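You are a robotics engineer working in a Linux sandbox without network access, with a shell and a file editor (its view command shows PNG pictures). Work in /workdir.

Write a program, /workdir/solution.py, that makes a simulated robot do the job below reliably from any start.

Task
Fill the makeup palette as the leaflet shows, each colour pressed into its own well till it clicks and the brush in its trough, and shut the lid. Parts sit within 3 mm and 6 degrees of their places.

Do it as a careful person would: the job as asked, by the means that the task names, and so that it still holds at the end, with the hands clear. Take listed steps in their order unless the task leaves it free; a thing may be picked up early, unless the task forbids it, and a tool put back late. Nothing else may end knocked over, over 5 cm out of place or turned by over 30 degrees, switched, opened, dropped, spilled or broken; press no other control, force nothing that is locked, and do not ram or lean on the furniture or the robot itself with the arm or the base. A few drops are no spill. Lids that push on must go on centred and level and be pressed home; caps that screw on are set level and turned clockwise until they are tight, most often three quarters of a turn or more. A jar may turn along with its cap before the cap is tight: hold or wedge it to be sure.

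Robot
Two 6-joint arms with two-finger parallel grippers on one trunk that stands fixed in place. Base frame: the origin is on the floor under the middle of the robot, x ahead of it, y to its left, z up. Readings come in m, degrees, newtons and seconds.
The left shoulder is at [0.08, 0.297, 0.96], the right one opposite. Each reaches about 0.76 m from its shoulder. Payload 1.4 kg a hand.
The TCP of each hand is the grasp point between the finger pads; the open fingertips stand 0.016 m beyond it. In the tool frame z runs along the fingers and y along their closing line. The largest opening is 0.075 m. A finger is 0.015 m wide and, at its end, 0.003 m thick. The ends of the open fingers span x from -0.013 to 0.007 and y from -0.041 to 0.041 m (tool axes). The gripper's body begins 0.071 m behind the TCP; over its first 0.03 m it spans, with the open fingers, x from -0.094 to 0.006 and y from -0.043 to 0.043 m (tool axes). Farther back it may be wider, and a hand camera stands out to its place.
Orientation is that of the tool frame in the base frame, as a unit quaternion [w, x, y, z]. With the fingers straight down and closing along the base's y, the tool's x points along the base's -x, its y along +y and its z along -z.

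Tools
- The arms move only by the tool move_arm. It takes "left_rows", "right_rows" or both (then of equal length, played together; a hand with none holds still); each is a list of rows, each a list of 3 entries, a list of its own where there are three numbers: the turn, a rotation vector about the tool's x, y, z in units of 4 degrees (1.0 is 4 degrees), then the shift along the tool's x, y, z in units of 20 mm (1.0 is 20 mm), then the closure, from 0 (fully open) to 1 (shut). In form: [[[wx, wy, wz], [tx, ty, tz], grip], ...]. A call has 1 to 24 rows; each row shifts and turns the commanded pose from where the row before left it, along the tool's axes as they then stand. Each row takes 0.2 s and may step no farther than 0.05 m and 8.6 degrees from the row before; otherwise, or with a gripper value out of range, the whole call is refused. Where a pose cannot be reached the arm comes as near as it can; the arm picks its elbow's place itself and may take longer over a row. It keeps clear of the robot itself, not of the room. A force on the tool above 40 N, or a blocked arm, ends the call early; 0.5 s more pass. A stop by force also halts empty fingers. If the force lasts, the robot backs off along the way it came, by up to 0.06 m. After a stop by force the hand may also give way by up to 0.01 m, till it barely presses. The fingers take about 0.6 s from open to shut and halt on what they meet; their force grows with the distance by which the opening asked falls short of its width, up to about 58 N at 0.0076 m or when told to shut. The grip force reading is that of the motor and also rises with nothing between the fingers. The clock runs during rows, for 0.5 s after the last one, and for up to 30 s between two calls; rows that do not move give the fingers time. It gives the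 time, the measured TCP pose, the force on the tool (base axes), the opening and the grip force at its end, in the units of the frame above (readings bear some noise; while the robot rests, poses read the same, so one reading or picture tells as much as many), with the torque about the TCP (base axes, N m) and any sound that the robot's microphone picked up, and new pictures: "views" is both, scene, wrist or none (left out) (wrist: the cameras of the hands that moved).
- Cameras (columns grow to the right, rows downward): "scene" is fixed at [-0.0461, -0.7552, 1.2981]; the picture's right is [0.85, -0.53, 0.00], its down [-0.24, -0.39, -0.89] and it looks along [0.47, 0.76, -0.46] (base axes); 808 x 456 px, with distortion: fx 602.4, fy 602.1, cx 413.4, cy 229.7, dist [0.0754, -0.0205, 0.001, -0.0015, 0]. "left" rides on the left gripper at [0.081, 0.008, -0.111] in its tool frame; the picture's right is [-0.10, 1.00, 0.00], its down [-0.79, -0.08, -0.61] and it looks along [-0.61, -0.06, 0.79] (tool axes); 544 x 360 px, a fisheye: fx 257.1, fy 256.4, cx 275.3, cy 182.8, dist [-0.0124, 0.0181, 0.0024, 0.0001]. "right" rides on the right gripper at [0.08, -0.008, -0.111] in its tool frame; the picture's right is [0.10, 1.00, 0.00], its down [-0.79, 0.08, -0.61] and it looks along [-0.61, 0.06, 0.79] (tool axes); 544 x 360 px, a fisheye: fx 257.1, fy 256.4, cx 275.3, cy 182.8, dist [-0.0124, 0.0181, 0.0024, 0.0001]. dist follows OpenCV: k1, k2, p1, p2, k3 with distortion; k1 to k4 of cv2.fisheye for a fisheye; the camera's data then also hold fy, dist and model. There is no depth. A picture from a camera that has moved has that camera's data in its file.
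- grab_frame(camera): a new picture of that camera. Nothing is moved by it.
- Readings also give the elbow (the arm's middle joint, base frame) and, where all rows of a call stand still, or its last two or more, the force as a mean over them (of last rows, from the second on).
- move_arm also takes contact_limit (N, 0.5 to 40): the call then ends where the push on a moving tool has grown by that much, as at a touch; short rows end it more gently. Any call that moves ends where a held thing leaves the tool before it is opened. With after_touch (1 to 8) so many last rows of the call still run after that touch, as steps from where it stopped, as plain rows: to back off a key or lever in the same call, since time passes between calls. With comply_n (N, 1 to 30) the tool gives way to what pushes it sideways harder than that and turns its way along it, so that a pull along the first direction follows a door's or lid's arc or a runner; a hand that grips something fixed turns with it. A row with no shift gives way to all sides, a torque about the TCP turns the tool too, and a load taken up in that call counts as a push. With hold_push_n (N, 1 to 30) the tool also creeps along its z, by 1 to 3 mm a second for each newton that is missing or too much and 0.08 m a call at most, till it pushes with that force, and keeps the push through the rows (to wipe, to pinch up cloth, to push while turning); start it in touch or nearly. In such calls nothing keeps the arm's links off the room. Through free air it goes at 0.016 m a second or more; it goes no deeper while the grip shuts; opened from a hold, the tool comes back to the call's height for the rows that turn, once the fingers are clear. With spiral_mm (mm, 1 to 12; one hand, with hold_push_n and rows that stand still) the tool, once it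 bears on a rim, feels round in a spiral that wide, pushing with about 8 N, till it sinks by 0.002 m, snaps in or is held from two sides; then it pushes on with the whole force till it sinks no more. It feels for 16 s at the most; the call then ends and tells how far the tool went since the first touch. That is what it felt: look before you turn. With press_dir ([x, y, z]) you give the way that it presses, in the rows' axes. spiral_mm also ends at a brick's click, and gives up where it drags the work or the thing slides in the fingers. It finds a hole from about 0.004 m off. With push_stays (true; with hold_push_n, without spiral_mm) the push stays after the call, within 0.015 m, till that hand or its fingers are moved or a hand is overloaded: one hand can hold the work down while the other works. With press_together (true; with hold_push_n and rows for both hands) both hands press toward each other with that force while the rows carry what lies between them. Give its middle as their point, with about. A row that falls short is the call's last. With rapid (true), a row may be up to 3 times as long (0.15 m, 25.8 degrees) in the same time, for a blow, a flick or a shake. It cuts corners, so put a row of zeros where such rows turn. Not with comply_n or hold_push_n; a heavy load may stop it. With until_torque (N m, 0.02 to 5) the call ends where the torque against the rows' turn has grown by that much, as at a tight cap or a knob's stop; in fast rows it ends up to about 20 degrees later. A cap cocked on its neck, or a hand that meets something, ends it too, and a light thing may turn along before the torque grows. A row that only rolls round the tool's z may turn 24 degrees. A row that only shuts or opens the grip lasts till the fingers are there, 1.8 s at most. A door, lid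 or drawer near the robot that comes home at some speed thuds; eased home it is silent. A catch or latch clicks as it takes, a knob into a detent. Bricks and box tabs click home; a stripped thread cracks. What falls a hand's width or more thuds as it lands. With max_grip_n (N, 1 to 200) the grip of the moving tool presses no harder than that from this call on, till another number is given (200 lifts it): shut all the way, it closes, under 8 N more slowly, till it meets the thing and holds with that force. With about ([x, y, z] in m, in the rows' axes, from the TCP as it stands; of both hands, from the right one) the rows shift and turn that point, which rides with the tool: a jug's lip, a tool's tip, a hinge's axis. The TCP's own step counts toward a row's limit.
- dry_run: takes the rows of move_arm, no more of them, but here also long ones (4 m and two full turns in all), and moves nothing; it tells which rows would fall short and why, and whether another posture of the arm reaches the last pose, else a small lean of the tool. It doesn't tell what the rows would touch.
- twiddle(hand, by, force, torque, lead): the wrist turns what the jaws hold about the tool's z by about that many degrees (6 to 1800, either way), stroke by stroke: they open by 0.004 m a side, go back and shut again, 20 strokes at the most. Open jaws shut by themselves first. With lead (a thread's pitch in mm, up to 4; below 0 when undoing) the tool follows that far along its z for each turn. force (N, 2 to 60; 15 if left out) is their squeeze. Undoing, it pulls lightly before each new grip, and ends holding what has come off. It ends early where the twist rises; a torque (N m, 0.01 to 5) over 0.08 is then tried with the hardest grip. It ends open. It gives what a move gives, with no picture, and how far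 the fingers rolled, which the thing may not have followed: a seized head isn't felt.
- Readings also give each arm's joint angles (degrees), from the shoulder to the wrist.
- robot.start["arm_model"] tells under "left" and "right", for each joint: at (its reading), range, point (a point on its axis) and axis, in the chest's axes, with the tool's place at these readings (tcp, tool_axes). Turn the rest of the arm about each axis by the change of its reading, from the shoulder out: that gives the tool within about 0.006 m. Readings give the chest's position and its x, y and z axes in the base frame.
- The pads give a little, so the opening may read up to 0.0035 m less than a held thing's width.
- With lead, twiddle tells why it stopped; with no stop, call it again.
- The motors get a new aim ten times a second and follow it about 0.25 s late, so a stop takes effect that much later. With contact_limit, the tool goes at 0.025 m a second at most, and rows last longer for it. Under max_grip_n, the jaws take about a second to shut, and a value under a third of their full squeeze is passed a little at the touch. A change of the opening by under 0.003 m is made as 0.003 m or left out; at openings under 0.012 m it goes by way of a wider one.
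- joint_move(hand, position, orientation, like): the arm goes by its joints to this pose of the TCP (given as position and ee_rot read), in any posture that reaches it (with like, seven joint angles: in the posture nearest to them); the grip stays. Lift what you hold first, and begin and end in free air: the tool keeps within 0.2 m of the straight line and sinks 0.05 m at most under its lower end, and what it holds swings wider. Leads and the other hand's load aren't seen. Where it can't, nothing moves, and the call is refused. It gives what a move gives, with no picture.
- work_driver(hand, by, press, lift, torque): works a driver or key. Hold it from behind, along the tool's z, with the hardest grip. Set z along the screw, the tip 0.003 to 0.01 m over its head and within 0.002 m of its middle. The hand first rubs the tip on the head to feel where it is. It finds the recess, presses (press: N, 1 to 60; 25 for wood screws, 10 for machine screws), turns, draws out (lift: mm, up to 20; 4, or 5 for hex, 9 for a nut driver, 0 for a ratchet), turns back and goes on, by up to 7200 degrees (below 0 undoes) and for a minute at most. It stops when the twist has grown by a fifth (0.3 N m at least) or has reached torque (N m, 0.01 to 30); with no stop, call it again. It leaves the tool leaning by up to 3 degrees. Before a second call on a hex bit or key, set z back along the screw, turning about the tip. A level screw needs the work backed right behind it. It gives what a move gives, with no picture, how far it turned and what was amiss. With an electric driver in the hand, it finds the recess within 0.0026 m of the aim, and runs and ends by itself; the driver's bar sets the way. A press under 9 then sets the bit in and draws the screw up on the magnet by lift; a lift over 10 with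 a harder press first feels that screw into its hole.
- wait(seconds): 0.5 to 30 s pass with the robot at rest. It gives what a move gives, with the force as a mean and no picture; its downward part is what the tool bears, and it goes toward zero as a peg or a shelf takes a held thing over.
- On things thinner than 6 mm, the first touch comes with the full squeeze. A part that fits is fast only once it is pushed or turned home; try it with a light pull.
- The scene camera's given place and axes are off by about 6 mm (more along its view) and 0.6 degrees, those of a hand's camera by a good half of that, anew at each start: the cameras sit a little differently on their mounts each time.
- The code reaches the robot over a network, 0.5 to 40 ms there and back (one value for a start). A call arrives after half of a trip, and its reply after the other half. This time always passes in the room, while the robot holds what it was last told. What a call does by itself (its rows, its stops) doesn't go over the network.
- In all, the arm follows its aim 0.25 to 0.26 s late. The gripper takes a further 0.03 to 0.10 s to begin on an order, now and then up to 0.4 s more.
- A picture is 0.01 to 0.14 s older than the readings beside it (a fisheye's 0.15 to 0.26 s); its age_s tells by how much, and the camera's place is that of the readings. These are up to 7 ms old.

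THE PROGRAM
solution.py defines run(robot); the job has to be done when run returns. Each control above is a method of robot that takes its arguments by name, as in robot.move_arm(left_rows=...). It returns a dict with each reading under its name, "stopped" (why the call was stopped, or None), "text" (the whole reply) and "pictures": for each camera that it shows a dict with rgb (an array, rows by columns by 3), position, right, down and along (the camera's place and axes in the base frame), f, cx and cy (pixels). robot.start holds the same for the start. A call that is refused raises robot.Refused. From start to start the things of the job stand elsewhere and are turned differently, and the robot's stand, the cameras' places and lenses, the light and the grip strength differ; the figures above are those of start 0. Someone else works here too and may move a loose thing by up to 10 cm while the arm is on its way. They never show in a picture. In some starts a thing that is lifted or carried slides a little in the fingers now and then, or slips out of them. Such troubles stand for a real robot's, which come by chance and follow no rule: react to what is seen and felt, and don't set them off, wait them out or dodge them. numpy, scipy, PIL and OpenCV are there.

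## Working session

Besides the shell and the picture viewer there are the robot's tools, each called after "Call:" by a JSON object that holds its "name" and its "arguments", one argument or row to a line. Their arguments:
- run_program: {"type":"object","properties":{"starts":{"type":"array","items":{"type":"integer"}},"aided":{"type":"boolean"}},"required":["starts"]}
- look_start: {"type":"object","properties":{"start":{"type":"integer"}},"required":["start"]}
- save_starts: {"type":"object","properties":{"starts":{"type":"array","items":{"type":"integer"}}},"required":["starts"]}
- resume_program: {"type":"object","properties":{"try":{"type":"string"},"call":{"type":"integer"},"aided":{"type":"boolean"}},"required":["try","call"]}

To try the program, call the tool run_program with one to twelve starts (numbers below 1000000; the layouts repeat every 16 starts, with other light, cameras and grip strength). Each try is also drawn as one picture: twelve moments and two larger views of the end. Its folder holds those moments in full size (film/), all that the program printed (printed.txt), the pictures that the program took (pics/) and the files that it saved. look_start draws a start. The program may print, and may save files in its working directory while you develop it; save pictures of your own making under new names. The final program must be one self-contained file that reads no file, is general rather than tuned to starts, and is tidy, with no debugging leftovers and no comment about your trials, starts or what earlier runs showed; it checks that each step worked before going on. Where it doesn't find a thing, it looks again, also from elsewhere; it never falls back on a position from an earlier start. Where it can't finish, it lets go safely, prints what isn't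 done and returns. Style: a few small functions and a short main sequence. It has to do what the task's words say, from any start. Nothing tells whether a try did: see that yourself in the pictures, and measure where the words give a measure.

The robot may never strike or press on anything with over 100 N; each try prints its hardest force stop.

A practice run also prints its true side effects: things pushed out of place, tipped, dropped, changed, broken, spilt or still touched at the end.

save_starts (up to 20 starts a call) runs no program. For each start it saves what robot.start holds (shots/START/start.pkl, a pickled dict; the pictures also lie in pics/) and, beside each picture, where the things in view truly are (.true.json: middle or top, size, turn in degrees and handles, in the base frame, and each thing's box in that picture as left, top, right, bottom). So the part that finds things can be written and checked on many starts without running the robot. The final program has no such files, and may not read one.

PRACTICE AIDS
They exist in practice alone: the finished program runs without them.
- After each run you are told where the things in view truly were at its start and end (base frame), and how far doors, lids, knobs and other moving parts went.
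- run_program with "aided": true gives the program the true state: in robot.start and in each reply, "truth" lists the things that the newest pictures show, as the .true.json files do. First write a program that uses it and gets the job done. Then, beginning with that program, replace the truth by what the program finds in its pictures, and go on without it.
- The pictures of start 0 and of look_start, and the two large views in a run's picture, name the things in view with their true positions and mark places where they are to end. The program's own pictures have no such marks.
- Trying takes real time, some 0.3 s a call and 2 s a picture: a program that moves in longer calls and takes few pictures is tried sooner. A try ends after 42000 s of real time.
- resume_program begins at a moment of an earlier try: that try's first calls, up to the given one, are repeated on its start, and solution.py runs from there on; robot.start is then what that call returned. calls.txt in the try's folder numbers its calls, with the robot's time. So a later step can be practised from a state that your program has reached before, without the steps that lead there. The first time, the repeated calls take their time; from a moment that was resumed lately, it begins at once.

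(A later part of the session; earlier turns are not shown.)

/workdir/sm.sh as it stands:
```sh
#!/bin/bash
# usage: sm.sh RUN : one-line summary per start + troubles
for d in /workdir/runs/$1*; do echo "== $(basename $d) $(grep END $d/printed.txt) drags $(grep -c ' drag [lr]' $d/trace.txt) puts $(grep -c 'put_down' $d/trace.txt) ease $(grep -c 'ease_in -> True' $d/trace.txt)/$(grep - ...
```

```bash
cd /workdir; ./sm.sh 034 80 5 | grep -v 'filled and shut'; n=$(grep -n ' fill 12' runs/034_start223/trace.txt | head -1 | cut -d: -f1); sed -n "$((n-22)),$((n+75))p" runs/034_start223/trace.txt | grep -vE 'settle|route|refit|notice ->' | cut -c1-130 | tr -s ' '
```

```text
== 034_start216 END t 995.8 calls 717 empty [] lid 0 drags 1 puts 2 ease 13/16
== 034_start217 END t 858.0 calls 612 empty [] lid 0 drags 1 puts 1 ease 13/13
== 034_start218 END t 930.8 calls 656 empty [] lid 0 drags 1 puts 3 ease 13/13
== 034_start219 END t 848.5 calls 602 empty [] lid 0 drags 1 puts 1 ease 13/13
== 034_start220 END t 1112.6 calls 767 empty [] lid 0 drags 2 puts 5 ease 13/13
 379.8 235 !! Trouble: the thing has moved
== 034_start221 END t 942.1 calls 653 empty [] lid 0 drags 2 puts 0 ease 13/13
 124.1  66 !! Trouble: the thing has moved
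 491.0 331 !! Trouble: the fingers are at the wrong height
== 034_start222 END t 984.3 calls 709 empty [] lid 0 drags 1 puts 5 ease 13/13
  97.9  37 !! Trouble: the thing has moved
== 034_start223 END t 3560.7 calls 2595 empty [] lid 2.059488517353309 drags 2 puts 5 ease 13/13
1121.4 785 !! Trouble: the lid has not clicked
1175.5 825 !! Trouble: the lid has not clicked
1227.5 865 !! Trouble: the lid has not clicked
1282.4 906 !! Trouble: the lid has not clicked
1338.1 946 !! Trouble: the lid has not clicked
 973.0 680 press -> True max F 17.80
 974.3 681 plan_relay -> 2.94
 978.4 682 pick_up 12 (0.504,-0.173,-59) 0
 983.9 685 look -> #63 right
 983.9 685 check_palette -> False surprise 2.79
 989.8 689 touch -> 4.00 err [ 0.3 -3.9 3.1] F 5.10
 989.8 689 feel -> True 4.59
 990.6 690 look -> #64 right
 997.0 695 pick_up -> 12.20 [ 1.7 0. 11.7]
 997.0 695 put_down (0.390,-0.175,-30)
 999.4 697 look -> #65 right
 999.4 697 check_load -> True x,y,z [ 2.1 0.3 11.5] tilt 0.40
1002.7 700 touch -> 4.00 err [ 0.6 -3.8 3. ] F 5.90
1002.7 700 feel -> True 6.14
1007.0 704 fill 12 0.61 left 26.00
1009.7 705 pick_up 12 (0.392,-0.177,-30) 0
1016.1 708 look -> #66 left
1016.1 708 check_palette -> False surprise 1.53
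1022.4 712 touch -> 4.00 err [-0.6 -2. 0.9] F 2.60
1022.4 712 feel -> True 0.54
1023.1 713 look -> #67 left
1027.2 716 pick_up -> 11.80 [-2.7 0. 13.6]
1027.2 716 set_in 12
1034.8 719 look -> #68 left
1034.8 719 check_load -> True x,y,z [-2.1 -0.1 14.5] tilt 0.48
1034.8 719 check_palette -> True surprise 4.66
1038.2 722 touch -> 4.00 err [ 1.1 -0.3 0.2] F 5.90
1038.2 722 ease_in (-1, -1)
1042.1 726 touch -> 1.00 err [ 2.3 0.8 -1.7] F 4.50
1045.8 728 ease_in -> True [-3.7 -0.2 -3.3 0.5 0.2 0.9] F 3.20
1048.3 731 press_home 12
1055.6 737 touch -> 4.00 err [-0.3 0.4 3.1] F 9.70
1057.6 739 press -> False max F 9.70
1059.0 740 look_at
1063.8 743 look -> #69 left
1063.8 743 check_palette -> True surprise 2.48
1063.8 743 lies_in_well -> False
1063.8 743 look_at
1067.9 746 look -> #70 left
1067.9 746 check_palette -> True surprise 1.25
1067.9 746 lies_in_well -> True
1067.9 746 shut_lid
1091.1 757 touch -> 1.00 err [-1.4 -0.7 12.7] F 8.50
1098.8 765 press -> False max F 29.10
1106.7 772 touch -> 4.00 err [-1. -0.6 12.6] F 9.60
1115.3 781 press -> False max F 31.60
1116.4 782 look_at
1121.4 785 look -> #71 left
1121.4 785 check_palette -> True surprise 0.44
1121.4 785 !! Trouble: the lid has not clicked
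1121.4 785 shut_lid
1145.9 797 touch -> 4.00 err [-2.4 -1.4 12.4] F 8.90
1154.7 806 press -> False max F 32.60
1162.8 813 touch -> 4.00 err [-1.1 -0.8 12.4] F 8.60
1170.6 821 press -> False max F 29.10
1171.9 822 look_at
1175.5 825 look -> #72 left
1175.5 825 check_palette -> True surprise 4.34
1175.5 825 !! Trouble: the lid has not clicked
1175.5 825 shut_lid
```

```bash
cd /workdir; wc -l src/*.py; cat src/j_things.py
```

```text
   159 src/a_geometry.py
   162 src/b_pictures.py
    89 src/c_models.py
    83 src/d_calibration.py
   154 src/e_arm.py
   160 src/f_room.py
   355 src/g_plan.py
   105 src/h_see.py
    59 src/i_leaflet.py
   266 src/j_things.py
   211 src/k_travel.py
   300 src/m_handle.py
    94 src/n_main.py
    91 src/z_dev.py
  2288 total
# ---------------------------------------------------------------- finding the pans and the brush

YAWS = {"square": rad(np.arange(0, 90, 10)), "round": np.zeros(1), "brush": rad(np.arange(0, 360, 4))}
LEVEL, RESTING = [0.005, 0.005, 0.0015, 0.015, 0.015, 0.15], [0.004, 0.004, 0.0002, 0.004, 0.004, 0.1]
GRIPPED = [0.0015, 0.0005, 0.001, 0.01, 0.015, 0.01]
HAZE = 0.28  # how far the lid's pane draws a colour toward the table's


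def table_mask(view, scene):
    palette = box(scene.palette, (-0.122, -0.074, 0), (0.122, 0.078, PALETTE_TOP))
    return view.clear_of([palette, leaflet_box(scene.leaflet), ROBOT_BASE[0], *scene.seated_boxes(),
                          *lid_bars(scene.palette, scene.lid)])


def behind_lid(scene, eye, points):
    return blocked(eye, points - eye, [lid_box(scene.palette, scene.lid)], 1)


def colours_at(view, mask, points):
    """Colours of those of the points that the view shows; unknown if it shows too few."""
    uv = view.project(points)
    seen = within(mask, uv)
    return sample(view.rgb, uv[seen]) + 3 if seen.mean() > 0.25 else np.full((1, 3), np.nan)


def hue(colour):
    return np.log(colour) - np.log(colour).mean()


def table_hue(views, scene):
    """Hue of the table around the palette, as one camera shows it."""
    points = apply(scene.palette, np.vstack([circle(radius, 0, 60)[:, :3] for radius in (0.13, 0.15, 0.17)]))
    colours = np.vstack([colours_at(view, table_mask(view, scene), points) for view in views])
    return hue(np.nanmedian(colours, 0))


def contrast_between(a, b):
    """Difference of two colours, in which a change of hue counts more than shade does."""
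    d = np.log((a + 10) / (b + 10))
    return np.linalg.norm(d - 0.6 * d.mean(-1, keepdims=True), axis=-1)


def peaks(top, score, least, count):
    score = cv2.GaussianBlur(score.astype(np.float32), (0, 0), 0.8) * top.valid
    found = (score > least) & (score == cv2.dilate(score, np.ones((13, 13))))
    return top.points[found][np.argsort(-score[found])][:count]


def blobs(view, mask, *area):
    """Where pans may lie, ringed by edges and calm within; and where the brush's small dark tip may be."""
    top = Map(view, TABLE + 0.011, 0.002, mask, *area)
    top.valid &= np.linalg.norm(top.points - view.eye, axis=-1) < 0.68
    log = np.log(top.rgb + 10)
    light, slopes, ring = log.mean(2), np.gradient(log, axis=(0, 1)), 0
    for way in circle(1 / top.step, 0, 8)[:4, :2]:
        step = np.linalg.norm(np.tensordot(unit(way), slopes, 1), axis=-1).clip(0, 0.25) ** 0.5 * top.valid
        for side in (way, -way):
            calm, *rim = (np.roll(step, np.round(radius * side).astype(int), (0, 1))
                          for radius in (0.006, 0.013, 0.015, 0.017, 0.019))
            ring += (np.max(rim, 0) - calm) / 8
    wide, narrow = (cv2.GaussianBlur(light, (0, 0), width / top.step) for width in (0.012, 0.003))
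    return peaks(top, ring, 0.04, 20), peaks(top, wide - narrow, 0.08, 30)


def pan_score(view, mask, shape, poses):
    """How well the picture's edges run along those of a pan, for poses that are turned alike."""
    eye = apply(inv(poses[0]), view.eye)
    edges = thing_edges(shape, eye)
    rise = np.where(facing(edges, eye), np.minimum(np.abs(edges[:, 2] - PAN_RIM / 2) / -0.008, 0), 0.7)
    across = 0.0014 * (edges[:, 6:] + np.outer(rise, UP))
    inner, outer = (view.project(apply(poses, edges[:, :3] + d)) for d in (-across, across))
    seen = within(mask, inner) & within(mask, outer)
    step = np.sqrt(np.minimum(contrast_between(sample(view.rgb, inner), sample(view.rgb, outer)), 0.5))
    return (step * seen).sum(1) / np.maximum(seen.sum(1), 0.7 * len(edges))


def brush_score(view, mask, poses):
    """How well the picture shows a pale handle, a copper ferrule and a dark tip, for each pose."""
    def colours(points):
        uv = view.project(apply(poses, points))
        return np.where(within(mask, uv)[..., None], np.log(sample(view.rgb, uv) + 5), np.nan)
    across = [(0, HEIGHT)] + [(y, z) for y in (-0.0095, 0.0095) for z in (0, HEIGHT)]
    handle = colours([(x, y, z) for x in np.linspace(-0.047, 0.014, 5) for y, z in across]).reshape(-1, 5, 5, 3)
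    light = handle.mean(-1)
    ridge = np.nan_to_num(light[..., 0] - np.maximum(light[..., 1:3].min(-1), light[..., 3:].min(-1)))
    ferrule, tip, *beside = np.swapaxes(colours([(0.028, 0, 0.009), (0.044, 0, 0.008), (0.044, 0.019, 0.004),
                                                 (0.044, -0.019, 0.004), (0.076, 0, 0.004)]), 0, 1)
    dark = np.fmin.reduce(np.mean(beside, -1)) - tip.mean(-1)
    red = (ferrule - np.fmax.reduce(handle[:, :, 0], 1)) @ [1, 0, -1]
    parts = np.nan_to_num([ridge.clip(-0.2, 0.3).mean(1) * 3, dark.clip(0, 0.8), red.clip(0, 0.4) * 1.5])
    return np.cbrt(parts.clip(0).prod(0))


def score_of(view, mask, shape, poses):
    return brush_score(view, mask, poses) if shape == "brush" else pan_score(view, mask, shape, poses)


def scan(view, mask, shape, point):
    """Score and pose with which a thing fits a blob best. The brush's blob is its dark end."""
    steps = np.arange(-0.009, 0.01, 0.003)
    shifts = frame(p=[(point[0] + x, point[1] + y, TABLE) for x in steps for y in steps])
    poses = spin(2, YAWS[shape])[:, None] @ shift(-0.043 * (shape == "brush"))
    poses = (shifts @ poses).reshape(1 if shape == "brush" else len(poses), -1, 4, 4)
    scores = np.array([score_of(view, mask, shape, turned) for turned in poses])
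    return scores.max(), poses.reshape(-1, 4, 4)[scores.argmax()]


def fit_thing(view, mask, shape, start, spread=LEVEL, reaches=(4, 3, 2)):
    return Fit(view, view.rgb, mask, lambda eye, reach: thing_edges(shape, eye), start, spread, reaches)


def refit(view, mask, shape, pose, spread, radius):
    """The best of the fits begun around a pose, or None if it is poor."""
    steps = np.arange(-radius, radius + 0.001, 0.004)
    fit = max((fit_thing(view, mask, shape, shift(x, y) @ pose, spread) for x in steps for y in steps),
              key=lambda fit: fit.merit * min(fit.seen.mean(), 0.6))
    return fit.pose if fit.quality > 0.6 and fit.seen.mean() > 0.3 else None


def sighting(view, scene, mask, shape, fit):
    """A fitted thing with its colour against the table's; its weight tells how well it is seen to lie on the table."""
    top, ring = (colours_at(view, mask, apply(fit.pose, points[:, :3]))
                 for points in (circle(0.006, HEIGHT, 8), circle(HALF[shape][0] + 0.022, 0, 24)))
    table, haze = np.median(ring, 0), HAZE * behind_lid(scene, view.eye, fit.pose[:3, 3])
    odd = np.median(contrast_between(ring, table)) / 0.11, np.linalg.norm(hue(table) - scene.table_hue[view.side]) / 0.06
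    thing = Thing(shape, levelled(fit.pose), 100 * (np.median(top, 0) / table - haze).clip(0.05) / (1 - haze))
    thing.range = np.linalg.norm(view.eye - fit.pose[:3, 3])
    thing.weight = (fit.quality - 0.55) * fit.seen.mean() ** 2 / max(thing.range, 0.3) ** 2 / 4 * (1 - max(odd) ** 4)
    return thing


def identify(view, scene, mask, point, shapes):
    """The thing at a blob, or None."""
    best, found = 0.2, None
    for shape in shapes:
        score, pose = scan(view, mask, shape, point)
        if score > 0.24:
            fit = fit_thing(view, mask, shape, pose)
            merit = fit.quality * (score if shape == "brush" else score_of(view, mask, shape, fit.pose[None])[0])
            if merit > best and fit.quality > 0.62 and fit.seen.mean() > 0.6:
                thing = sighting(view, scene, mask, shape, fit)
                thing.sure = shape != "brush" or score > 0.48
                thing.weight *= 1 if thing.sure else 0.4
                if thing.weight > 0 and np.isfinite(thing.colour).all():
                    best, found = merit, thing
    return found


def sightings(view, scene, *area):
    mask, found = table_mask(view, scene), []
    for points, shapes in zip(blobs(view, mask, *area), (("square", "round"), ("brush",))):
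        for point in points:
            if all(np.linalg.norm(point - thing.pose[:3, 3]) > 0.028 for thing in found):
                found += filter(None, [identify(view, scene, mask, point, shapes)])
    return found


def merge(sighted):
    """One thing for each group of sightings at the same place, the surest first."""
    sighted, things = sorted(sighted, key=lambda thing: -thing.weight), []
    while sighted:
        group = [thing for thing in sighted if gap(thing.pose, sighted[0].pose) < 0.028]
        sighted = [thing for thing in sighted if thing not in group]
        votes = {shape: sum(thing.weight ** 2 for thing in group if thing.shape == shape) for shape in HALF}
        shape = max(votes, key=votes.get)
        group = [thing for thing in group if (thing.shape == "brush") == (shape == "brush")]
        weights = [thing.weight for thing in group]
        yaw = next(heading(thing.pose) for thing in group if thing.shape == shape)
        x, y = np.average([thing.pose[:2, 3] for thing in group], 0, weights)
        things.append(Thing(shape, lying(x, y, yaw), np.median([thing.colour for thing in group], 0)))
        things[-1].weight = sum(weights)
    return sorted(things, key=lambda thing: -thing.weight)


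def assign(things, printed_colours):
    """The things in the order of their wells, or None if some are missing."""
    pans, brushes = ([thing for thing in things if (thing.shape == "brush") == brush] for brush in (False, True))
    if len(pans) < 12 or not brushes:
        return None
    seen = np.array([thing.colour for thing in pans])
    doubt = [[0.3 * (thing.shape != shape) + 0.1 / thing.weight for thing in pans] for shape in SHAPES[:12]]
    chosen = np.arange(12)
    for _ in range(4):
        wanted = np.maximum(printed_colours * seen[chosen].std(0) + seen[chosen].mean(0), 5)
        miss = contrast_between(wanted[:, None], seen)
        wells, chosen = linear_sum_assignment(miss + doubt)
    if miss[wells, chosen].max() < 0.4:
        return [Thing(shape, pans[i].pose, pans[i].colour) for shape, i in zip(SHAPES, chosen)] + brushes[:1]


def notice(view, scene, *area):
    """Move the loose things to where the view shows them; gives those that it shows."""
    things, seen = scene.loose(), sightings(view, scene, *area)
    cost = np.ones((len(things), len(seen)))
    for (i, thing), (j, other) in itertools.product(enumerate(things), enumerate(seen)):
        way = gap(thing.pose, other.pose)
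        if (thing.shape == "brush") == (other.shape == "brush") and (way < 0.03 or thing.lost or way < 0.13):
            cost[i, j] = contrast_between(thing.colour, other.colour) + 0.15 * (thing.shape != other.shape) + \
                (way > 0.03) * (0.1 + 0.04 / other.weight)
    pairs = [(things[i], seen[j]) for i, j in zip(*linear_sum_assignment(cost.clip(0, 0.45))) if cost[i, j] < 0.4]
    for thing, other in pairs:
        news = other.sure and (other.range < 0.35 or gap(thing.pose, other.pose) > 0.03)
        if other.shape == thing.shape and (news or thing.lost):
            thing.move_to(other.pose)
    return [thing for thing, other in pairs if other.shape == thing.shape]


def around(pose, radius):
    return pose[:2, 3] - radius, pose[:2, 3] + radius


def notice_on_palette(view, scene, thing):
    """Move a fallen thing to where the view shows a patch of its colour on the palette; tells whether there is one."""
    mask = view.clear_of(lid_bars(scene.palette, scene.lid))
    top = Map(view, TABLE + 0.02, 0.002, mask, *around(scene.palette, 0.18))
    outside = (np.abs(apply(inv(scene.palette), top.points)[..., :2]) - PALETTE_HALF).max(-1)
    table, palette, found = top.valid & (outside > 0.02), top.valid & (outside < 0.002), []
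    if not (table.any() and palette.any()):
        return False
    tone = 100 * top.rgb / np.median(top.rgb[table], 0)
    rivals = [np.median(tone[palette], 0)] + [other.colour for other in scene.things if other.seated]
    own, *others = (contrast_between(tone, colour) for colour in [thing.colour] + rivals)
    lead = (np.min(others, 0) - own) / (contrast_between(np.array(rivals), thing.colour).min() + 0.01)
    alike, way = lead.clip(0, 1) * (own < 0.6) * palette, np.linalg.norm(top.points - thing.fallen, axis=-1)
    for yaw in YAWS[thing.shape]:
        x, y = top.local(0.06, yaw)
        beyond = np.maximum(np.abs(x) - min(HALF[thing.shape][0], HANDLE / 2), np.abs(y) - HALF[thing.shape][1])
        score = correlate(alike, ((beyond < 0) - 0.6 * ((beyond > 0.005) & (beyond < 0.011))) / (beyond < 0).sum())
        score -= 2 * way
        found.append((score.max(), *top.points.reshape(-1, 3)[score.argmax(), :2], yaw))
    score, *place = max(found)
    if score > 0.3:
        thing.pose, thing.lost = lying(*place, TABLE + PALETTE_TOP), False
    return score > 0.3


def shows_ferrule(view, mask, pose):
    """Whether there is copper where a brush at this pose has its ferrule."""
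    ferrule, handle = (np.log(colours_at(view, mask, apply(pose, circle(0.003, 0.012, 12)[:, :3] + (x, 0, 0)))) @ (1, 0, -1)
                       for x in (0.028, 0))
    return np.percentile(ferrule, 70) - np.median(handle) > 0.15


def lies_in_well(view, scene, k):
    def top_edges(eye, reach):
        edges = thing_edges(SHAPES[k], eye)
        return edges[edges[:, 2] > 0.01]
    place, mask = scene.palette @ seat(k), view.clear_of(lid_bars(scene.palette, scene.lid))
    fit = Fit(view, view.rgb, mask, top_edges, place, LEVEL, (4, 3, 2))
    there = fit.quality > 0.75 and (np.abs(between(place, fit.pose)[[0, 1, 5]]) < (0.006, 0.0035, 0.07)).all()
    return there and (SHAPES[k] != "brush" or shows_ferrule(view, mask, fit.pose))


def check_load(view, arm):
    """Learn from the view how the load sits between the fingers, where it may have slid; tells whether it did."""
    def fit_at(x, z):
        fit = fit_thing(view, view.open, arm.load.shape, view.tool @ arm.held @ shift(x, 0, z), GRIPPED)
        return fit, np.hypot(x, 1.5 * z)
    fits = [fit_at(x, z) for x in np.arange(-0.008, 0.009, 0.004) for z in (-0.003, 0, 0.003)]
    fit, way = max(fits, key=lambda pair: pair[0].merit * (1 - 28 * pair[1]))
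    good = fit.quality > 0.7 + 15 * way
    if good:
        arm.held = inv(view.tool) @ fit.pose
    return good
```

```bash
cd /workdir; cat src/m_handle.py src/n_main.py
```

```text
# ---------------------------------------------------------------- taking and leaving things

HELD_OPENING = {"square": 0.0272, "round": 0.0286, "brush": 0.012}


def squared(shape, pose):
    """A thing's pose in the tool frame once the fingers have drawn it to their middle and square to their pads."""
    up, y = unit(pose[:3, 2] * [1, 0, 1]), np.array([0, -1 if shape == "brush" and pose[1, 1] < 0 else 1, 0])
    return frame(np.c_[np.cross(y, up), y, up], apply(pose, (0, 0, HEIGHT / 2)) * [1, 0, 1]) @ shift(z=-HEIGHT / 2)


def hover(scene, arm, thing, grip):
    """Bring the open hand over a thing and make sure that it is still there."""
    planned = thing.pose @ grip
    travel(scene, arm, backed(planned))
    view, before = look(scene, arm), thing.pose
    check_palette(view, scene, arm)
    seen = notice(view, scene, *around(before, 0.17))
    start = thing.pose if gap(before, thing.pose) < 0.045 else before
    pose = refit(view, table_mask(view, scene), thing.shape, start, LEVEL, 0.008)
    thing.lost = pose is None and thing not in seen
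    if pose is not None:
        thing.move_to(levelled(pose))
    if thing.lost or np.linalg.norm(between(planned, thing.pose @ grip) * [1, 1, 1, 0.07, 0.07, 0.07]) > 0.025:
        raise Trouble("the thing has moved")


def straddle(scene, arm, thing, grip):
    """Feel for the table on both sides of a thing, look again and rise to the height for gripping."""
    arm.settle(backed(thing.pose @ grip, 0.02), 0.004, 2)
    arm.touch(shift(z=-GRIP_HEIGHT) @ thing.pose @ grip)
    if apply(arm.pose, arm.fingertips)[:, 2].min() > TABLE + 0.009:
        raise Trouble("a finger has landed on something")
    arm.feel(arm.fingertips, TABLE)
    view, floor = arm.look(), apply(arm.pose, arm.fingertips)[:, 2].min()
    pose = refit(view, table_mask(view, scene), thing.shape, levelled(thing.pose, floor), RESTING, 0.004)
    thing.move_to(levelled(thing.pose if pose is None else pose, floor))
    if abs(arm.settle(thing.pose @ grip, (0.004, 0.004, 0.0017), 8)[2]) > 0.0025:
        raise Trouble("the fingers are at the wrong height")


def take_hold(arm, thing, askew):
    held = inv(arm.pose) @ thing.pose
    arm.grip(0, max_grip_n=30)
    if not -0.003 < arm.opening - HELD_OPENING[thing.shape] < (0.014 if askew else 0.002):
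        arm.release()
        raise Trouble("the grip has missed")
    arm.load, arm.held, thing.failed, thing.lost = thing, squared(thing.shape, held), 0 * thing.failed, False
    arm.slide(backed(arm.pose, 0.03), 0.01)


def pick_up(scene, arm, thing, way, tilt):
    grip, askew = GRIPS[thing.shape][way] @ HOLDS[tilt], way >= len(TURNS[thing.shape])
    thing.failed[SIDES.index(arm.side), way] += 1 + (np.abs(TILTS - TILTS[tilt]) < 0.13)
    arm.grip(SPAN[thing.shape] + ASKEW_SPAN * askew)
    hover(scene, arm, thing, grip)
    straddle(scene, arm, thing, grip)
    take_hold(arm, thing, askew)


def rescue(scene, thing):
    """Take a thing that has fallen on the palette, and put it on the table."""
    side, goal = plan_rescue(scene, thing)
    arm, before, thing.lost = take_arm(scene, side), thing.pose, True
    arm.grip(SPAN[thing.shape] + ASKEW_SPAN)
    travel(scene, arm, backed(goal))
    view = look(scene, arm)
    check_palette(view, scene, arm)
    if not notice_on_palette(view, scene, thing) or gap(before, thing.pose) > 0.02:
        raise Trouble("the fallen thing lies elsewhere")
    goal, thing.lost = frame(p=(thing.pose - before)[:3, 3]) @ goal, True
    arm.settle(backed(goal, 0.02), 0.003, 2)
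    arm.touch(goal, beyond=False)
    take_hold(arm, thing, True)
    put_by(scene, arm)


def let_go(arm):
    arm.slide(arm.pose)
    arm.load.pose, arm.load = arm.pose @ arm.held, None
    arm.release()


def put_down(scene, arm, spot):
    thing = arm.load
    travel(scene, arm, backed(spot @ inv(arm.held), 0.035))
    known = check_load(look(scene, arm), arm)
    arm.touch(spot @ inv(arm.held))
    if (arm.pose @ arm.held)[2, 3] > TABLE + 0.01:
        raise Trouble("the load has landed on something")
    if known:
        arm.feel(apply(arm.held, corners(thing.shape)), TABLE)
    let_go(arm)
    thing.pose, thing.fallen = levelled(thing.pose), None


def put_by(scene, arm):
    """Leave the load on the nearest free spot that it can be taken from again."""
    places = free_spots(scene, arm.load, [scene.palette])
    if arm.load.fallen is None or not places:
        places.append(levelled(arm.load.pose))
    spots = np.array(places)[:, None] @ TURNS[arm.load.shape]
    G = shift(z=0.004) @ spots @ inv(arm.held)
    cost = worst(scene, arm.side, [G, backed(G)], SPAN[arm.load.shape], scene.obstacles(arm.side, scene.palette))
    cost = cost.clip(0, HOPELESS) + 3 * gap(G, arm.pose) + scene.rng.uniform(0, 0.2, cost.shape)
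    put_down(scene, arm, spots[np.unravel_index(cost.argmin(), cost.shape)])


def relay(scene, thing, spot, carry):
    _, side, taking, leaving, tilt = carry
    arm = take_arm(scene, side)
    pick_up(scene, arm, thing, taking, tilt)
    put_down(scene, arm, spot if thing.shape == "brush" else spot @ TURNS[thing.shape][leaving])


# ---------------------------------------------------------------- filling a well

def feel_rim(arm, well):
    """Rest the load on the well's rim; gives the height at which its underside is then thought to be.

    A pan is held off sideways, since the arm may stray along its reach by enough to let it sink in."""
    outward = unit((well[:3, 3] - SHOULDER[arm.side]) * [1, 1, 0])
    aside = 0.007 * well[:3, 1] if arm.load.shape == "brush" else 0.007 * np.cross(outward, UP) - 0.005 * outward
    arm.touch(frame(p=aside) @ well @ inv(arm.held))
    return (arm.pose @ arm.held)[2, 3]


def ease_in(arm, well, way):
    """Dip a corner in, slide it into the well's corner and lay the load level; tells whether it has sunk in."""
    def at(back, lean, depth):
        return shift(z=-depth) @ well @ tipped(arm.load.shape, way, back, lean) @ inv(arm.held)
    push, parts = well[:3, :3] @ unit(np.r_[way, 0.0]), np.linspace(0.2, 1, 5)
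    arm.lift(0.012)
    arm.settle(at(1, 1, -0.008), 0.003, 2)
    depth = arm.touch(at(1, 1, 0.0035), beyond=False) + 0.0035
    arm.follow([at(1 - 1.25 * f, 1, depth) for f in parts], np.outer(parts, 2.3 * push))
    arm.follow([at(0, 1 - f, depth) for f in parts] + [at(0, 0, depth)] * 2,
               [2 * push - f * UP for f in parts] + [-2.5 * UP] * 2, rest=1)
    for force in (4, 6):
        if (arm.pose @ arm.held)[2, 3] > well[2, 3] - 0.003 and arm.support < 6:
            arm.follow([at(0, 0, depth)], -force * UP, rest=1)
    reached = arm.pose @ arm.held
    return "snap" in arm.heard or reached[2, 3] < well[2, 3] - 0.0025 and gap(reached, well) < 0.008


def set_in(scene, arm, k):
    """Bring the load into well k and leave it there."""
    shape, tried = SHAPES[k], np.zeros(len(WAYS))
    for attempt in range(4):
        cost = well_costs(scene, arm.side, k, scene.palette, inv(arm.held)[None])[:1 if shape == "brush" else None, 0]
        if not np.isfinite(cost.min()):
            raise Trouble("the well can't be reached with this grip")
        if attempt == 0:
            turned = cost.min(1).argmin()
        way = (cost[turned] + tried).argmin()
        tried[way] += 1
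        travel(scene, arm, backed(well_frame(scene.palette, k) @ TURNS[shape][turned] @ inv(arm.held), 0.035))
        view = look(scene, arm)
        check_load(view, arm)
        need_palette(view, scene, arm)
        well = well_frame(scene.palette, k) @ TURNS[shape][turned]
        rim = feel_rim(arm, well)
        sunk = "snap" in arm.heard or ease_in(arm, levelled(well, rim), WAYS[way])
        scene.calibration.palette_moved(scene.palette, 0.0005)
        if sunk:
            return let_go(arm)
        arm.slide(arm.pose)
        arm.lift(0.025)
    raise Trouble("the thing doesn't go into its well")


def fill(scene, k, carry):
    _, side, taking, _, tilt = carry
    arm, thing = take_arm(scene, side), scene.things[k]
    pick_up(scene, arm, thing, taking, tilt)
    arm.heard = ""
    thing.jammed[SIDES.index(side)] += 0.4 + 0.4 * (TILTS == TILTS[tilt])
    set_in(scene, arm, k)
    thing.seated, thing.fast = True, "snap" in arm.heard


def press_on(scene, point, sound, most, above=0.01):
    """Press on a point with shut fingers; tells whether the sound came."""
    _, pose, side = min(((*plan_press(scene, side, point), side) for side in SIDES), key=lambda plan: plan[0])
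    arm, aim = take_arm(scene, side), pose
    arm.grip(0)
    travel(scene, arm, backed(pose, above + 0.01))
    arm.heard = ""
    for _ in range(3):
        arm.settle(backed(aim, above), 0.003, 2)
        arm.touch(aim)
        miss = (pose - arm.pose)[:3, 3] * [1, 1, 0]
        if np.linalg.norm(miss) < 0.0055:
            break
        aim = frame(p=0.7 * miss) @ aim
    done = arm.press(sound, most)
    scene.calibration.palette_moved(scene.palette, 0.004 * (most > 10 and not done))
    arm.lift(0.03)
    return done


def seen_in_well(scene, k):
    points = apply(scene.palette @ seat(k), corners(SHAPES[k]))
    return any(lies_in_well(look_at(scene, points, nearest=0.2), scene, k) for _ in range(3))


def press_home(scene, k):
    """Press a pan that lies in its well till it snaps in. The brush doesn't snap: it gets a light push and a look."""
    thing, brush = scene.things[k], SHAPES[k] == "brush"
    for _ in range(2):
        snapped = press_on(scene, apply(scene.palette @ seat(k), (0, 0, HEIGHT)), "snap", 7 if brush else 29)
        there = snapped or seen_in_well(scene, k)
        thing.fast = snapped or brush and there
        if thing.fast:
            return
        if not there:
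            break
    thing.fall(scene.palette @ seat(k))
    raise Trouble("a thing doesn't sit right in its well")


# ---------------------------------------------------------------- the palette and its lid

def pinch(arm):
    arm.grip(0, max_grip_n=55)
    if not 0.013 < arm.opening < 0.022:
        raise Trouble("the rib is not between the fingers")


def haul(arm, path):
    """Draw the pinched rib through the poses, as hard as it takes, and pinch it anew when the fingers ride up."""
    def way_to(goal):
        return (goal - arm.pose)[:3, 3] * [1, 1, 0]

    def capped(force, most):
        return unit(force) * min(np.linalg.norm(force), most)
    pull = capped(250 * way_to(path[0]), 5)
    for n, goal in enumerate(path + path[-1:] * 2):
        if n >= len(path) and np.linalg.norm(way_to(goal)) < 0.01:
            break
        if n and arm.opening < 0.0155:
            arm.slide(arm.pose)
            arm.grip(arm.opening + 0.012)
            arm.slide(arm.pose, force=-6 * UP)
            pinch(arm)
        arm.follow([blend(arm.pose, goal, f) for f in (0.25, 0.5, 0.75, 1)], pull - 4 * UP)
        pull = capped(pull + 150 * way_to(goal), 11)
    arm.slide(arm.pose)


def drag(scene, arm, palettes, rib):
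    """Pinch a rib of the palette and draw the palette through the poses."""
    arm.grip(RIB_SPAN)
    travel(scene, arm, backed(scene.palette @ rib))
    need_palette(look(scene, arm), scene, arm)
    arm.settle(backed(scene.palette @ rib, 0.015), 0.003, 2)
    arm.touch(scene.palette @ rib)
    hand = inv(scene.palette) @ arm.pose
    if hand[2, 3] > rib[2, 3] + 0.009:
        raise Trouble("the fingers have missed the wells")
    stages = int(np.linalg.norm(between(arm.pose, palettes[-1] @ hand) / np.repeat([0.035, rad(14)], 3))) + 1
    try:
        pinch(arm)
        haul(arm, [blend(palettes[0], palettes[-1], (n + 1) / stages) @ hand for n in range(stages)])
    finally:
        scene.palette_lost = True
        scene.calibration.palette_moved(levelled(arm.pose @ inv(hand)), 0.02)
        arm.release(0.05)
    need_palette(look(scene, arm), scene, arm)


def draw_lid_down(scene):
    """Hook shut fingers over the lid and follow its arc; tells whether that has already made it click."""
    cost, side, first, spot = plan_closing(scene, scene.palette)
    if not np.isfinite(cost):
        raise Trouble("the lid is out of reach")
    arm = take_arm(scene, side)
    arm.grip(0)
    travel(scene, arm, backed(first, 0.04))
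    arm.settle(first, 0.005, 2)
    arm.heard, axes, angles = "", frame(first[:3, :3]), np.arange(LID_OPEN - 0.1, 0.1, -0.08)
    arm.follow([tip_at(apply(lid_frame(scene.palette, angle), spot), axes) for angle in angles])
    arm.lift(0.02)
    return "click" in arm.heard


def shut_lid(scene):
    """Draw the lid down and press it till it clicks. Without the click it is taken to be open still."""
    clicked = draw_lid_down(scene)
    scene.lid = LID_ARC[-1]
    try:
        for _ in range(2):
            clicked = clicked or press_on(scene, apply(lid_frame(scene.palette, 0), LID_SPOT), "click", 29, 0.035)
    finally:
        scene.lid = 0 if clicked else LID_OPEN
    if not clicked:
        look_at(scene, apply(scene.palette, box_corners(*PALETTE_HALF, 0, PALETTE_TOP)))
        raise Trouble("the lid has not clicked")


# ---------------------------------------------------------------- the job

def make_room(scene):
    """Drag the palette to a better place, if there is one; tells whether it did."""
    plan = plan_drag(scene)
    if plan:
        palettes, side, rib, cleared = plan
        for k in cleared:
            _, spot, carry = plan_relay(scene, k, palettes)
            if spot is None:
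                scene.things[k].failed += 10
                raise Trouble("there is no room for the palette")
            relay(scene, scene.things[k], spot, carry)
        scene.failed_ribs.append(rib)
        drag(scene, take_arm(scene, side), palettes, rib)
        scene.failed_ribs.pop()
    return bool(plan)


def work_toward(scene, k):
    """Put thing k into its well, or else do what has to come first."""
    thing = scene.things[k]
    if worth_dragging(scene, k) and make_room(scene):
        return
    thing.sides = SIDES
    taking, setting = taking_costs(scene, thing, scene.palette, True), setting_costs(scene, k, scene.palette)
    carry = match(thing.shape, taking[:, :len(TURNS[thing.shape])], setting)
    if carry[0] > taking.min() + setting.min() + 0.8:
        cost, *plan = plan_relay(scene, k, [scene.palette])
        if cost < carry[0] and (cost < HOPELESS or taking.min() > 1):
            return relay(scene, thing, *plan)
    if not np.isfinite(carry[0]):
        thing.lost, thing.sides = True, [SIDES[taking.min((1, 2)).argmin()]]
        raise Trouble("a thing or its well is out of reach")
    fill(scene, k, carry)


def free_hands(scene):
    """Get both hands empty and into free air."""
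    for arm in scene.arms.values():
        if arm.load:
            arm.grip(0)
            if arm.opening < HELD_OPENING[arm.load.shape] - 0.004:
                arm.load.fall(arm.pose @ arm.held)
                arm.load = None
        if arm.adrift or arm.pose[2, 3] < TABLE + 0.05:
            arm.lift(0.04)
            arm.find_command()
        if arm.load:
            put_by(scene, arm)


def next_step(scene):
    free_hands(scene)
    strays = [thing for thing in scene.things if thing.lost or thing.fallen is not None]
    if not scene.things:
        survey(scene)
    elif scene.palette_lost:
        find_palette(scene)
    elif strays:
        (find_again if strays[0].lost else rescue)(scene, strays[0])
    elif scene.open_wells:
        k = scene.open_wells[0]
        (press_home if scene.things[k].seated else work_toward)(scene, k)
    else:
        shut_lid(scene)


def withdraw(scene):
    free_hands(scene)
    for arm in scene.arms.values():
        park(scene, arm)


def worked(robot, step, scene):
    try:
        step(scene)
    except (Trouble, robot.Refused) as trouble:
        print("Trouble:", trouble)
        return False
    return True


def run(robot):
    calibration = Calibration(robot.start)
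    scene = Scene(calibration, {side: Arm(robot, side, calibration) for side in SIDES})
    steps = np.zeros(len(WELLS) + 1)
    while scene.lid and steps.max() < 40:
        steps[len(scene.open_wells)] += 1
        worked(robot, next_step, scene)
    clear = any(worked(robot, withdraw, scene) for _ in range(4))
    undone = [f"well {k + 1} ({SHAPES[k]})" for k in scene.open_wells] + ["the lid"] * bool(scene.lid)
    undone += [] if clear else ["drawing the arms back"]
    print("Not done: " + ", ".join(undone) if undone else "The palette is filled and shut.")
```

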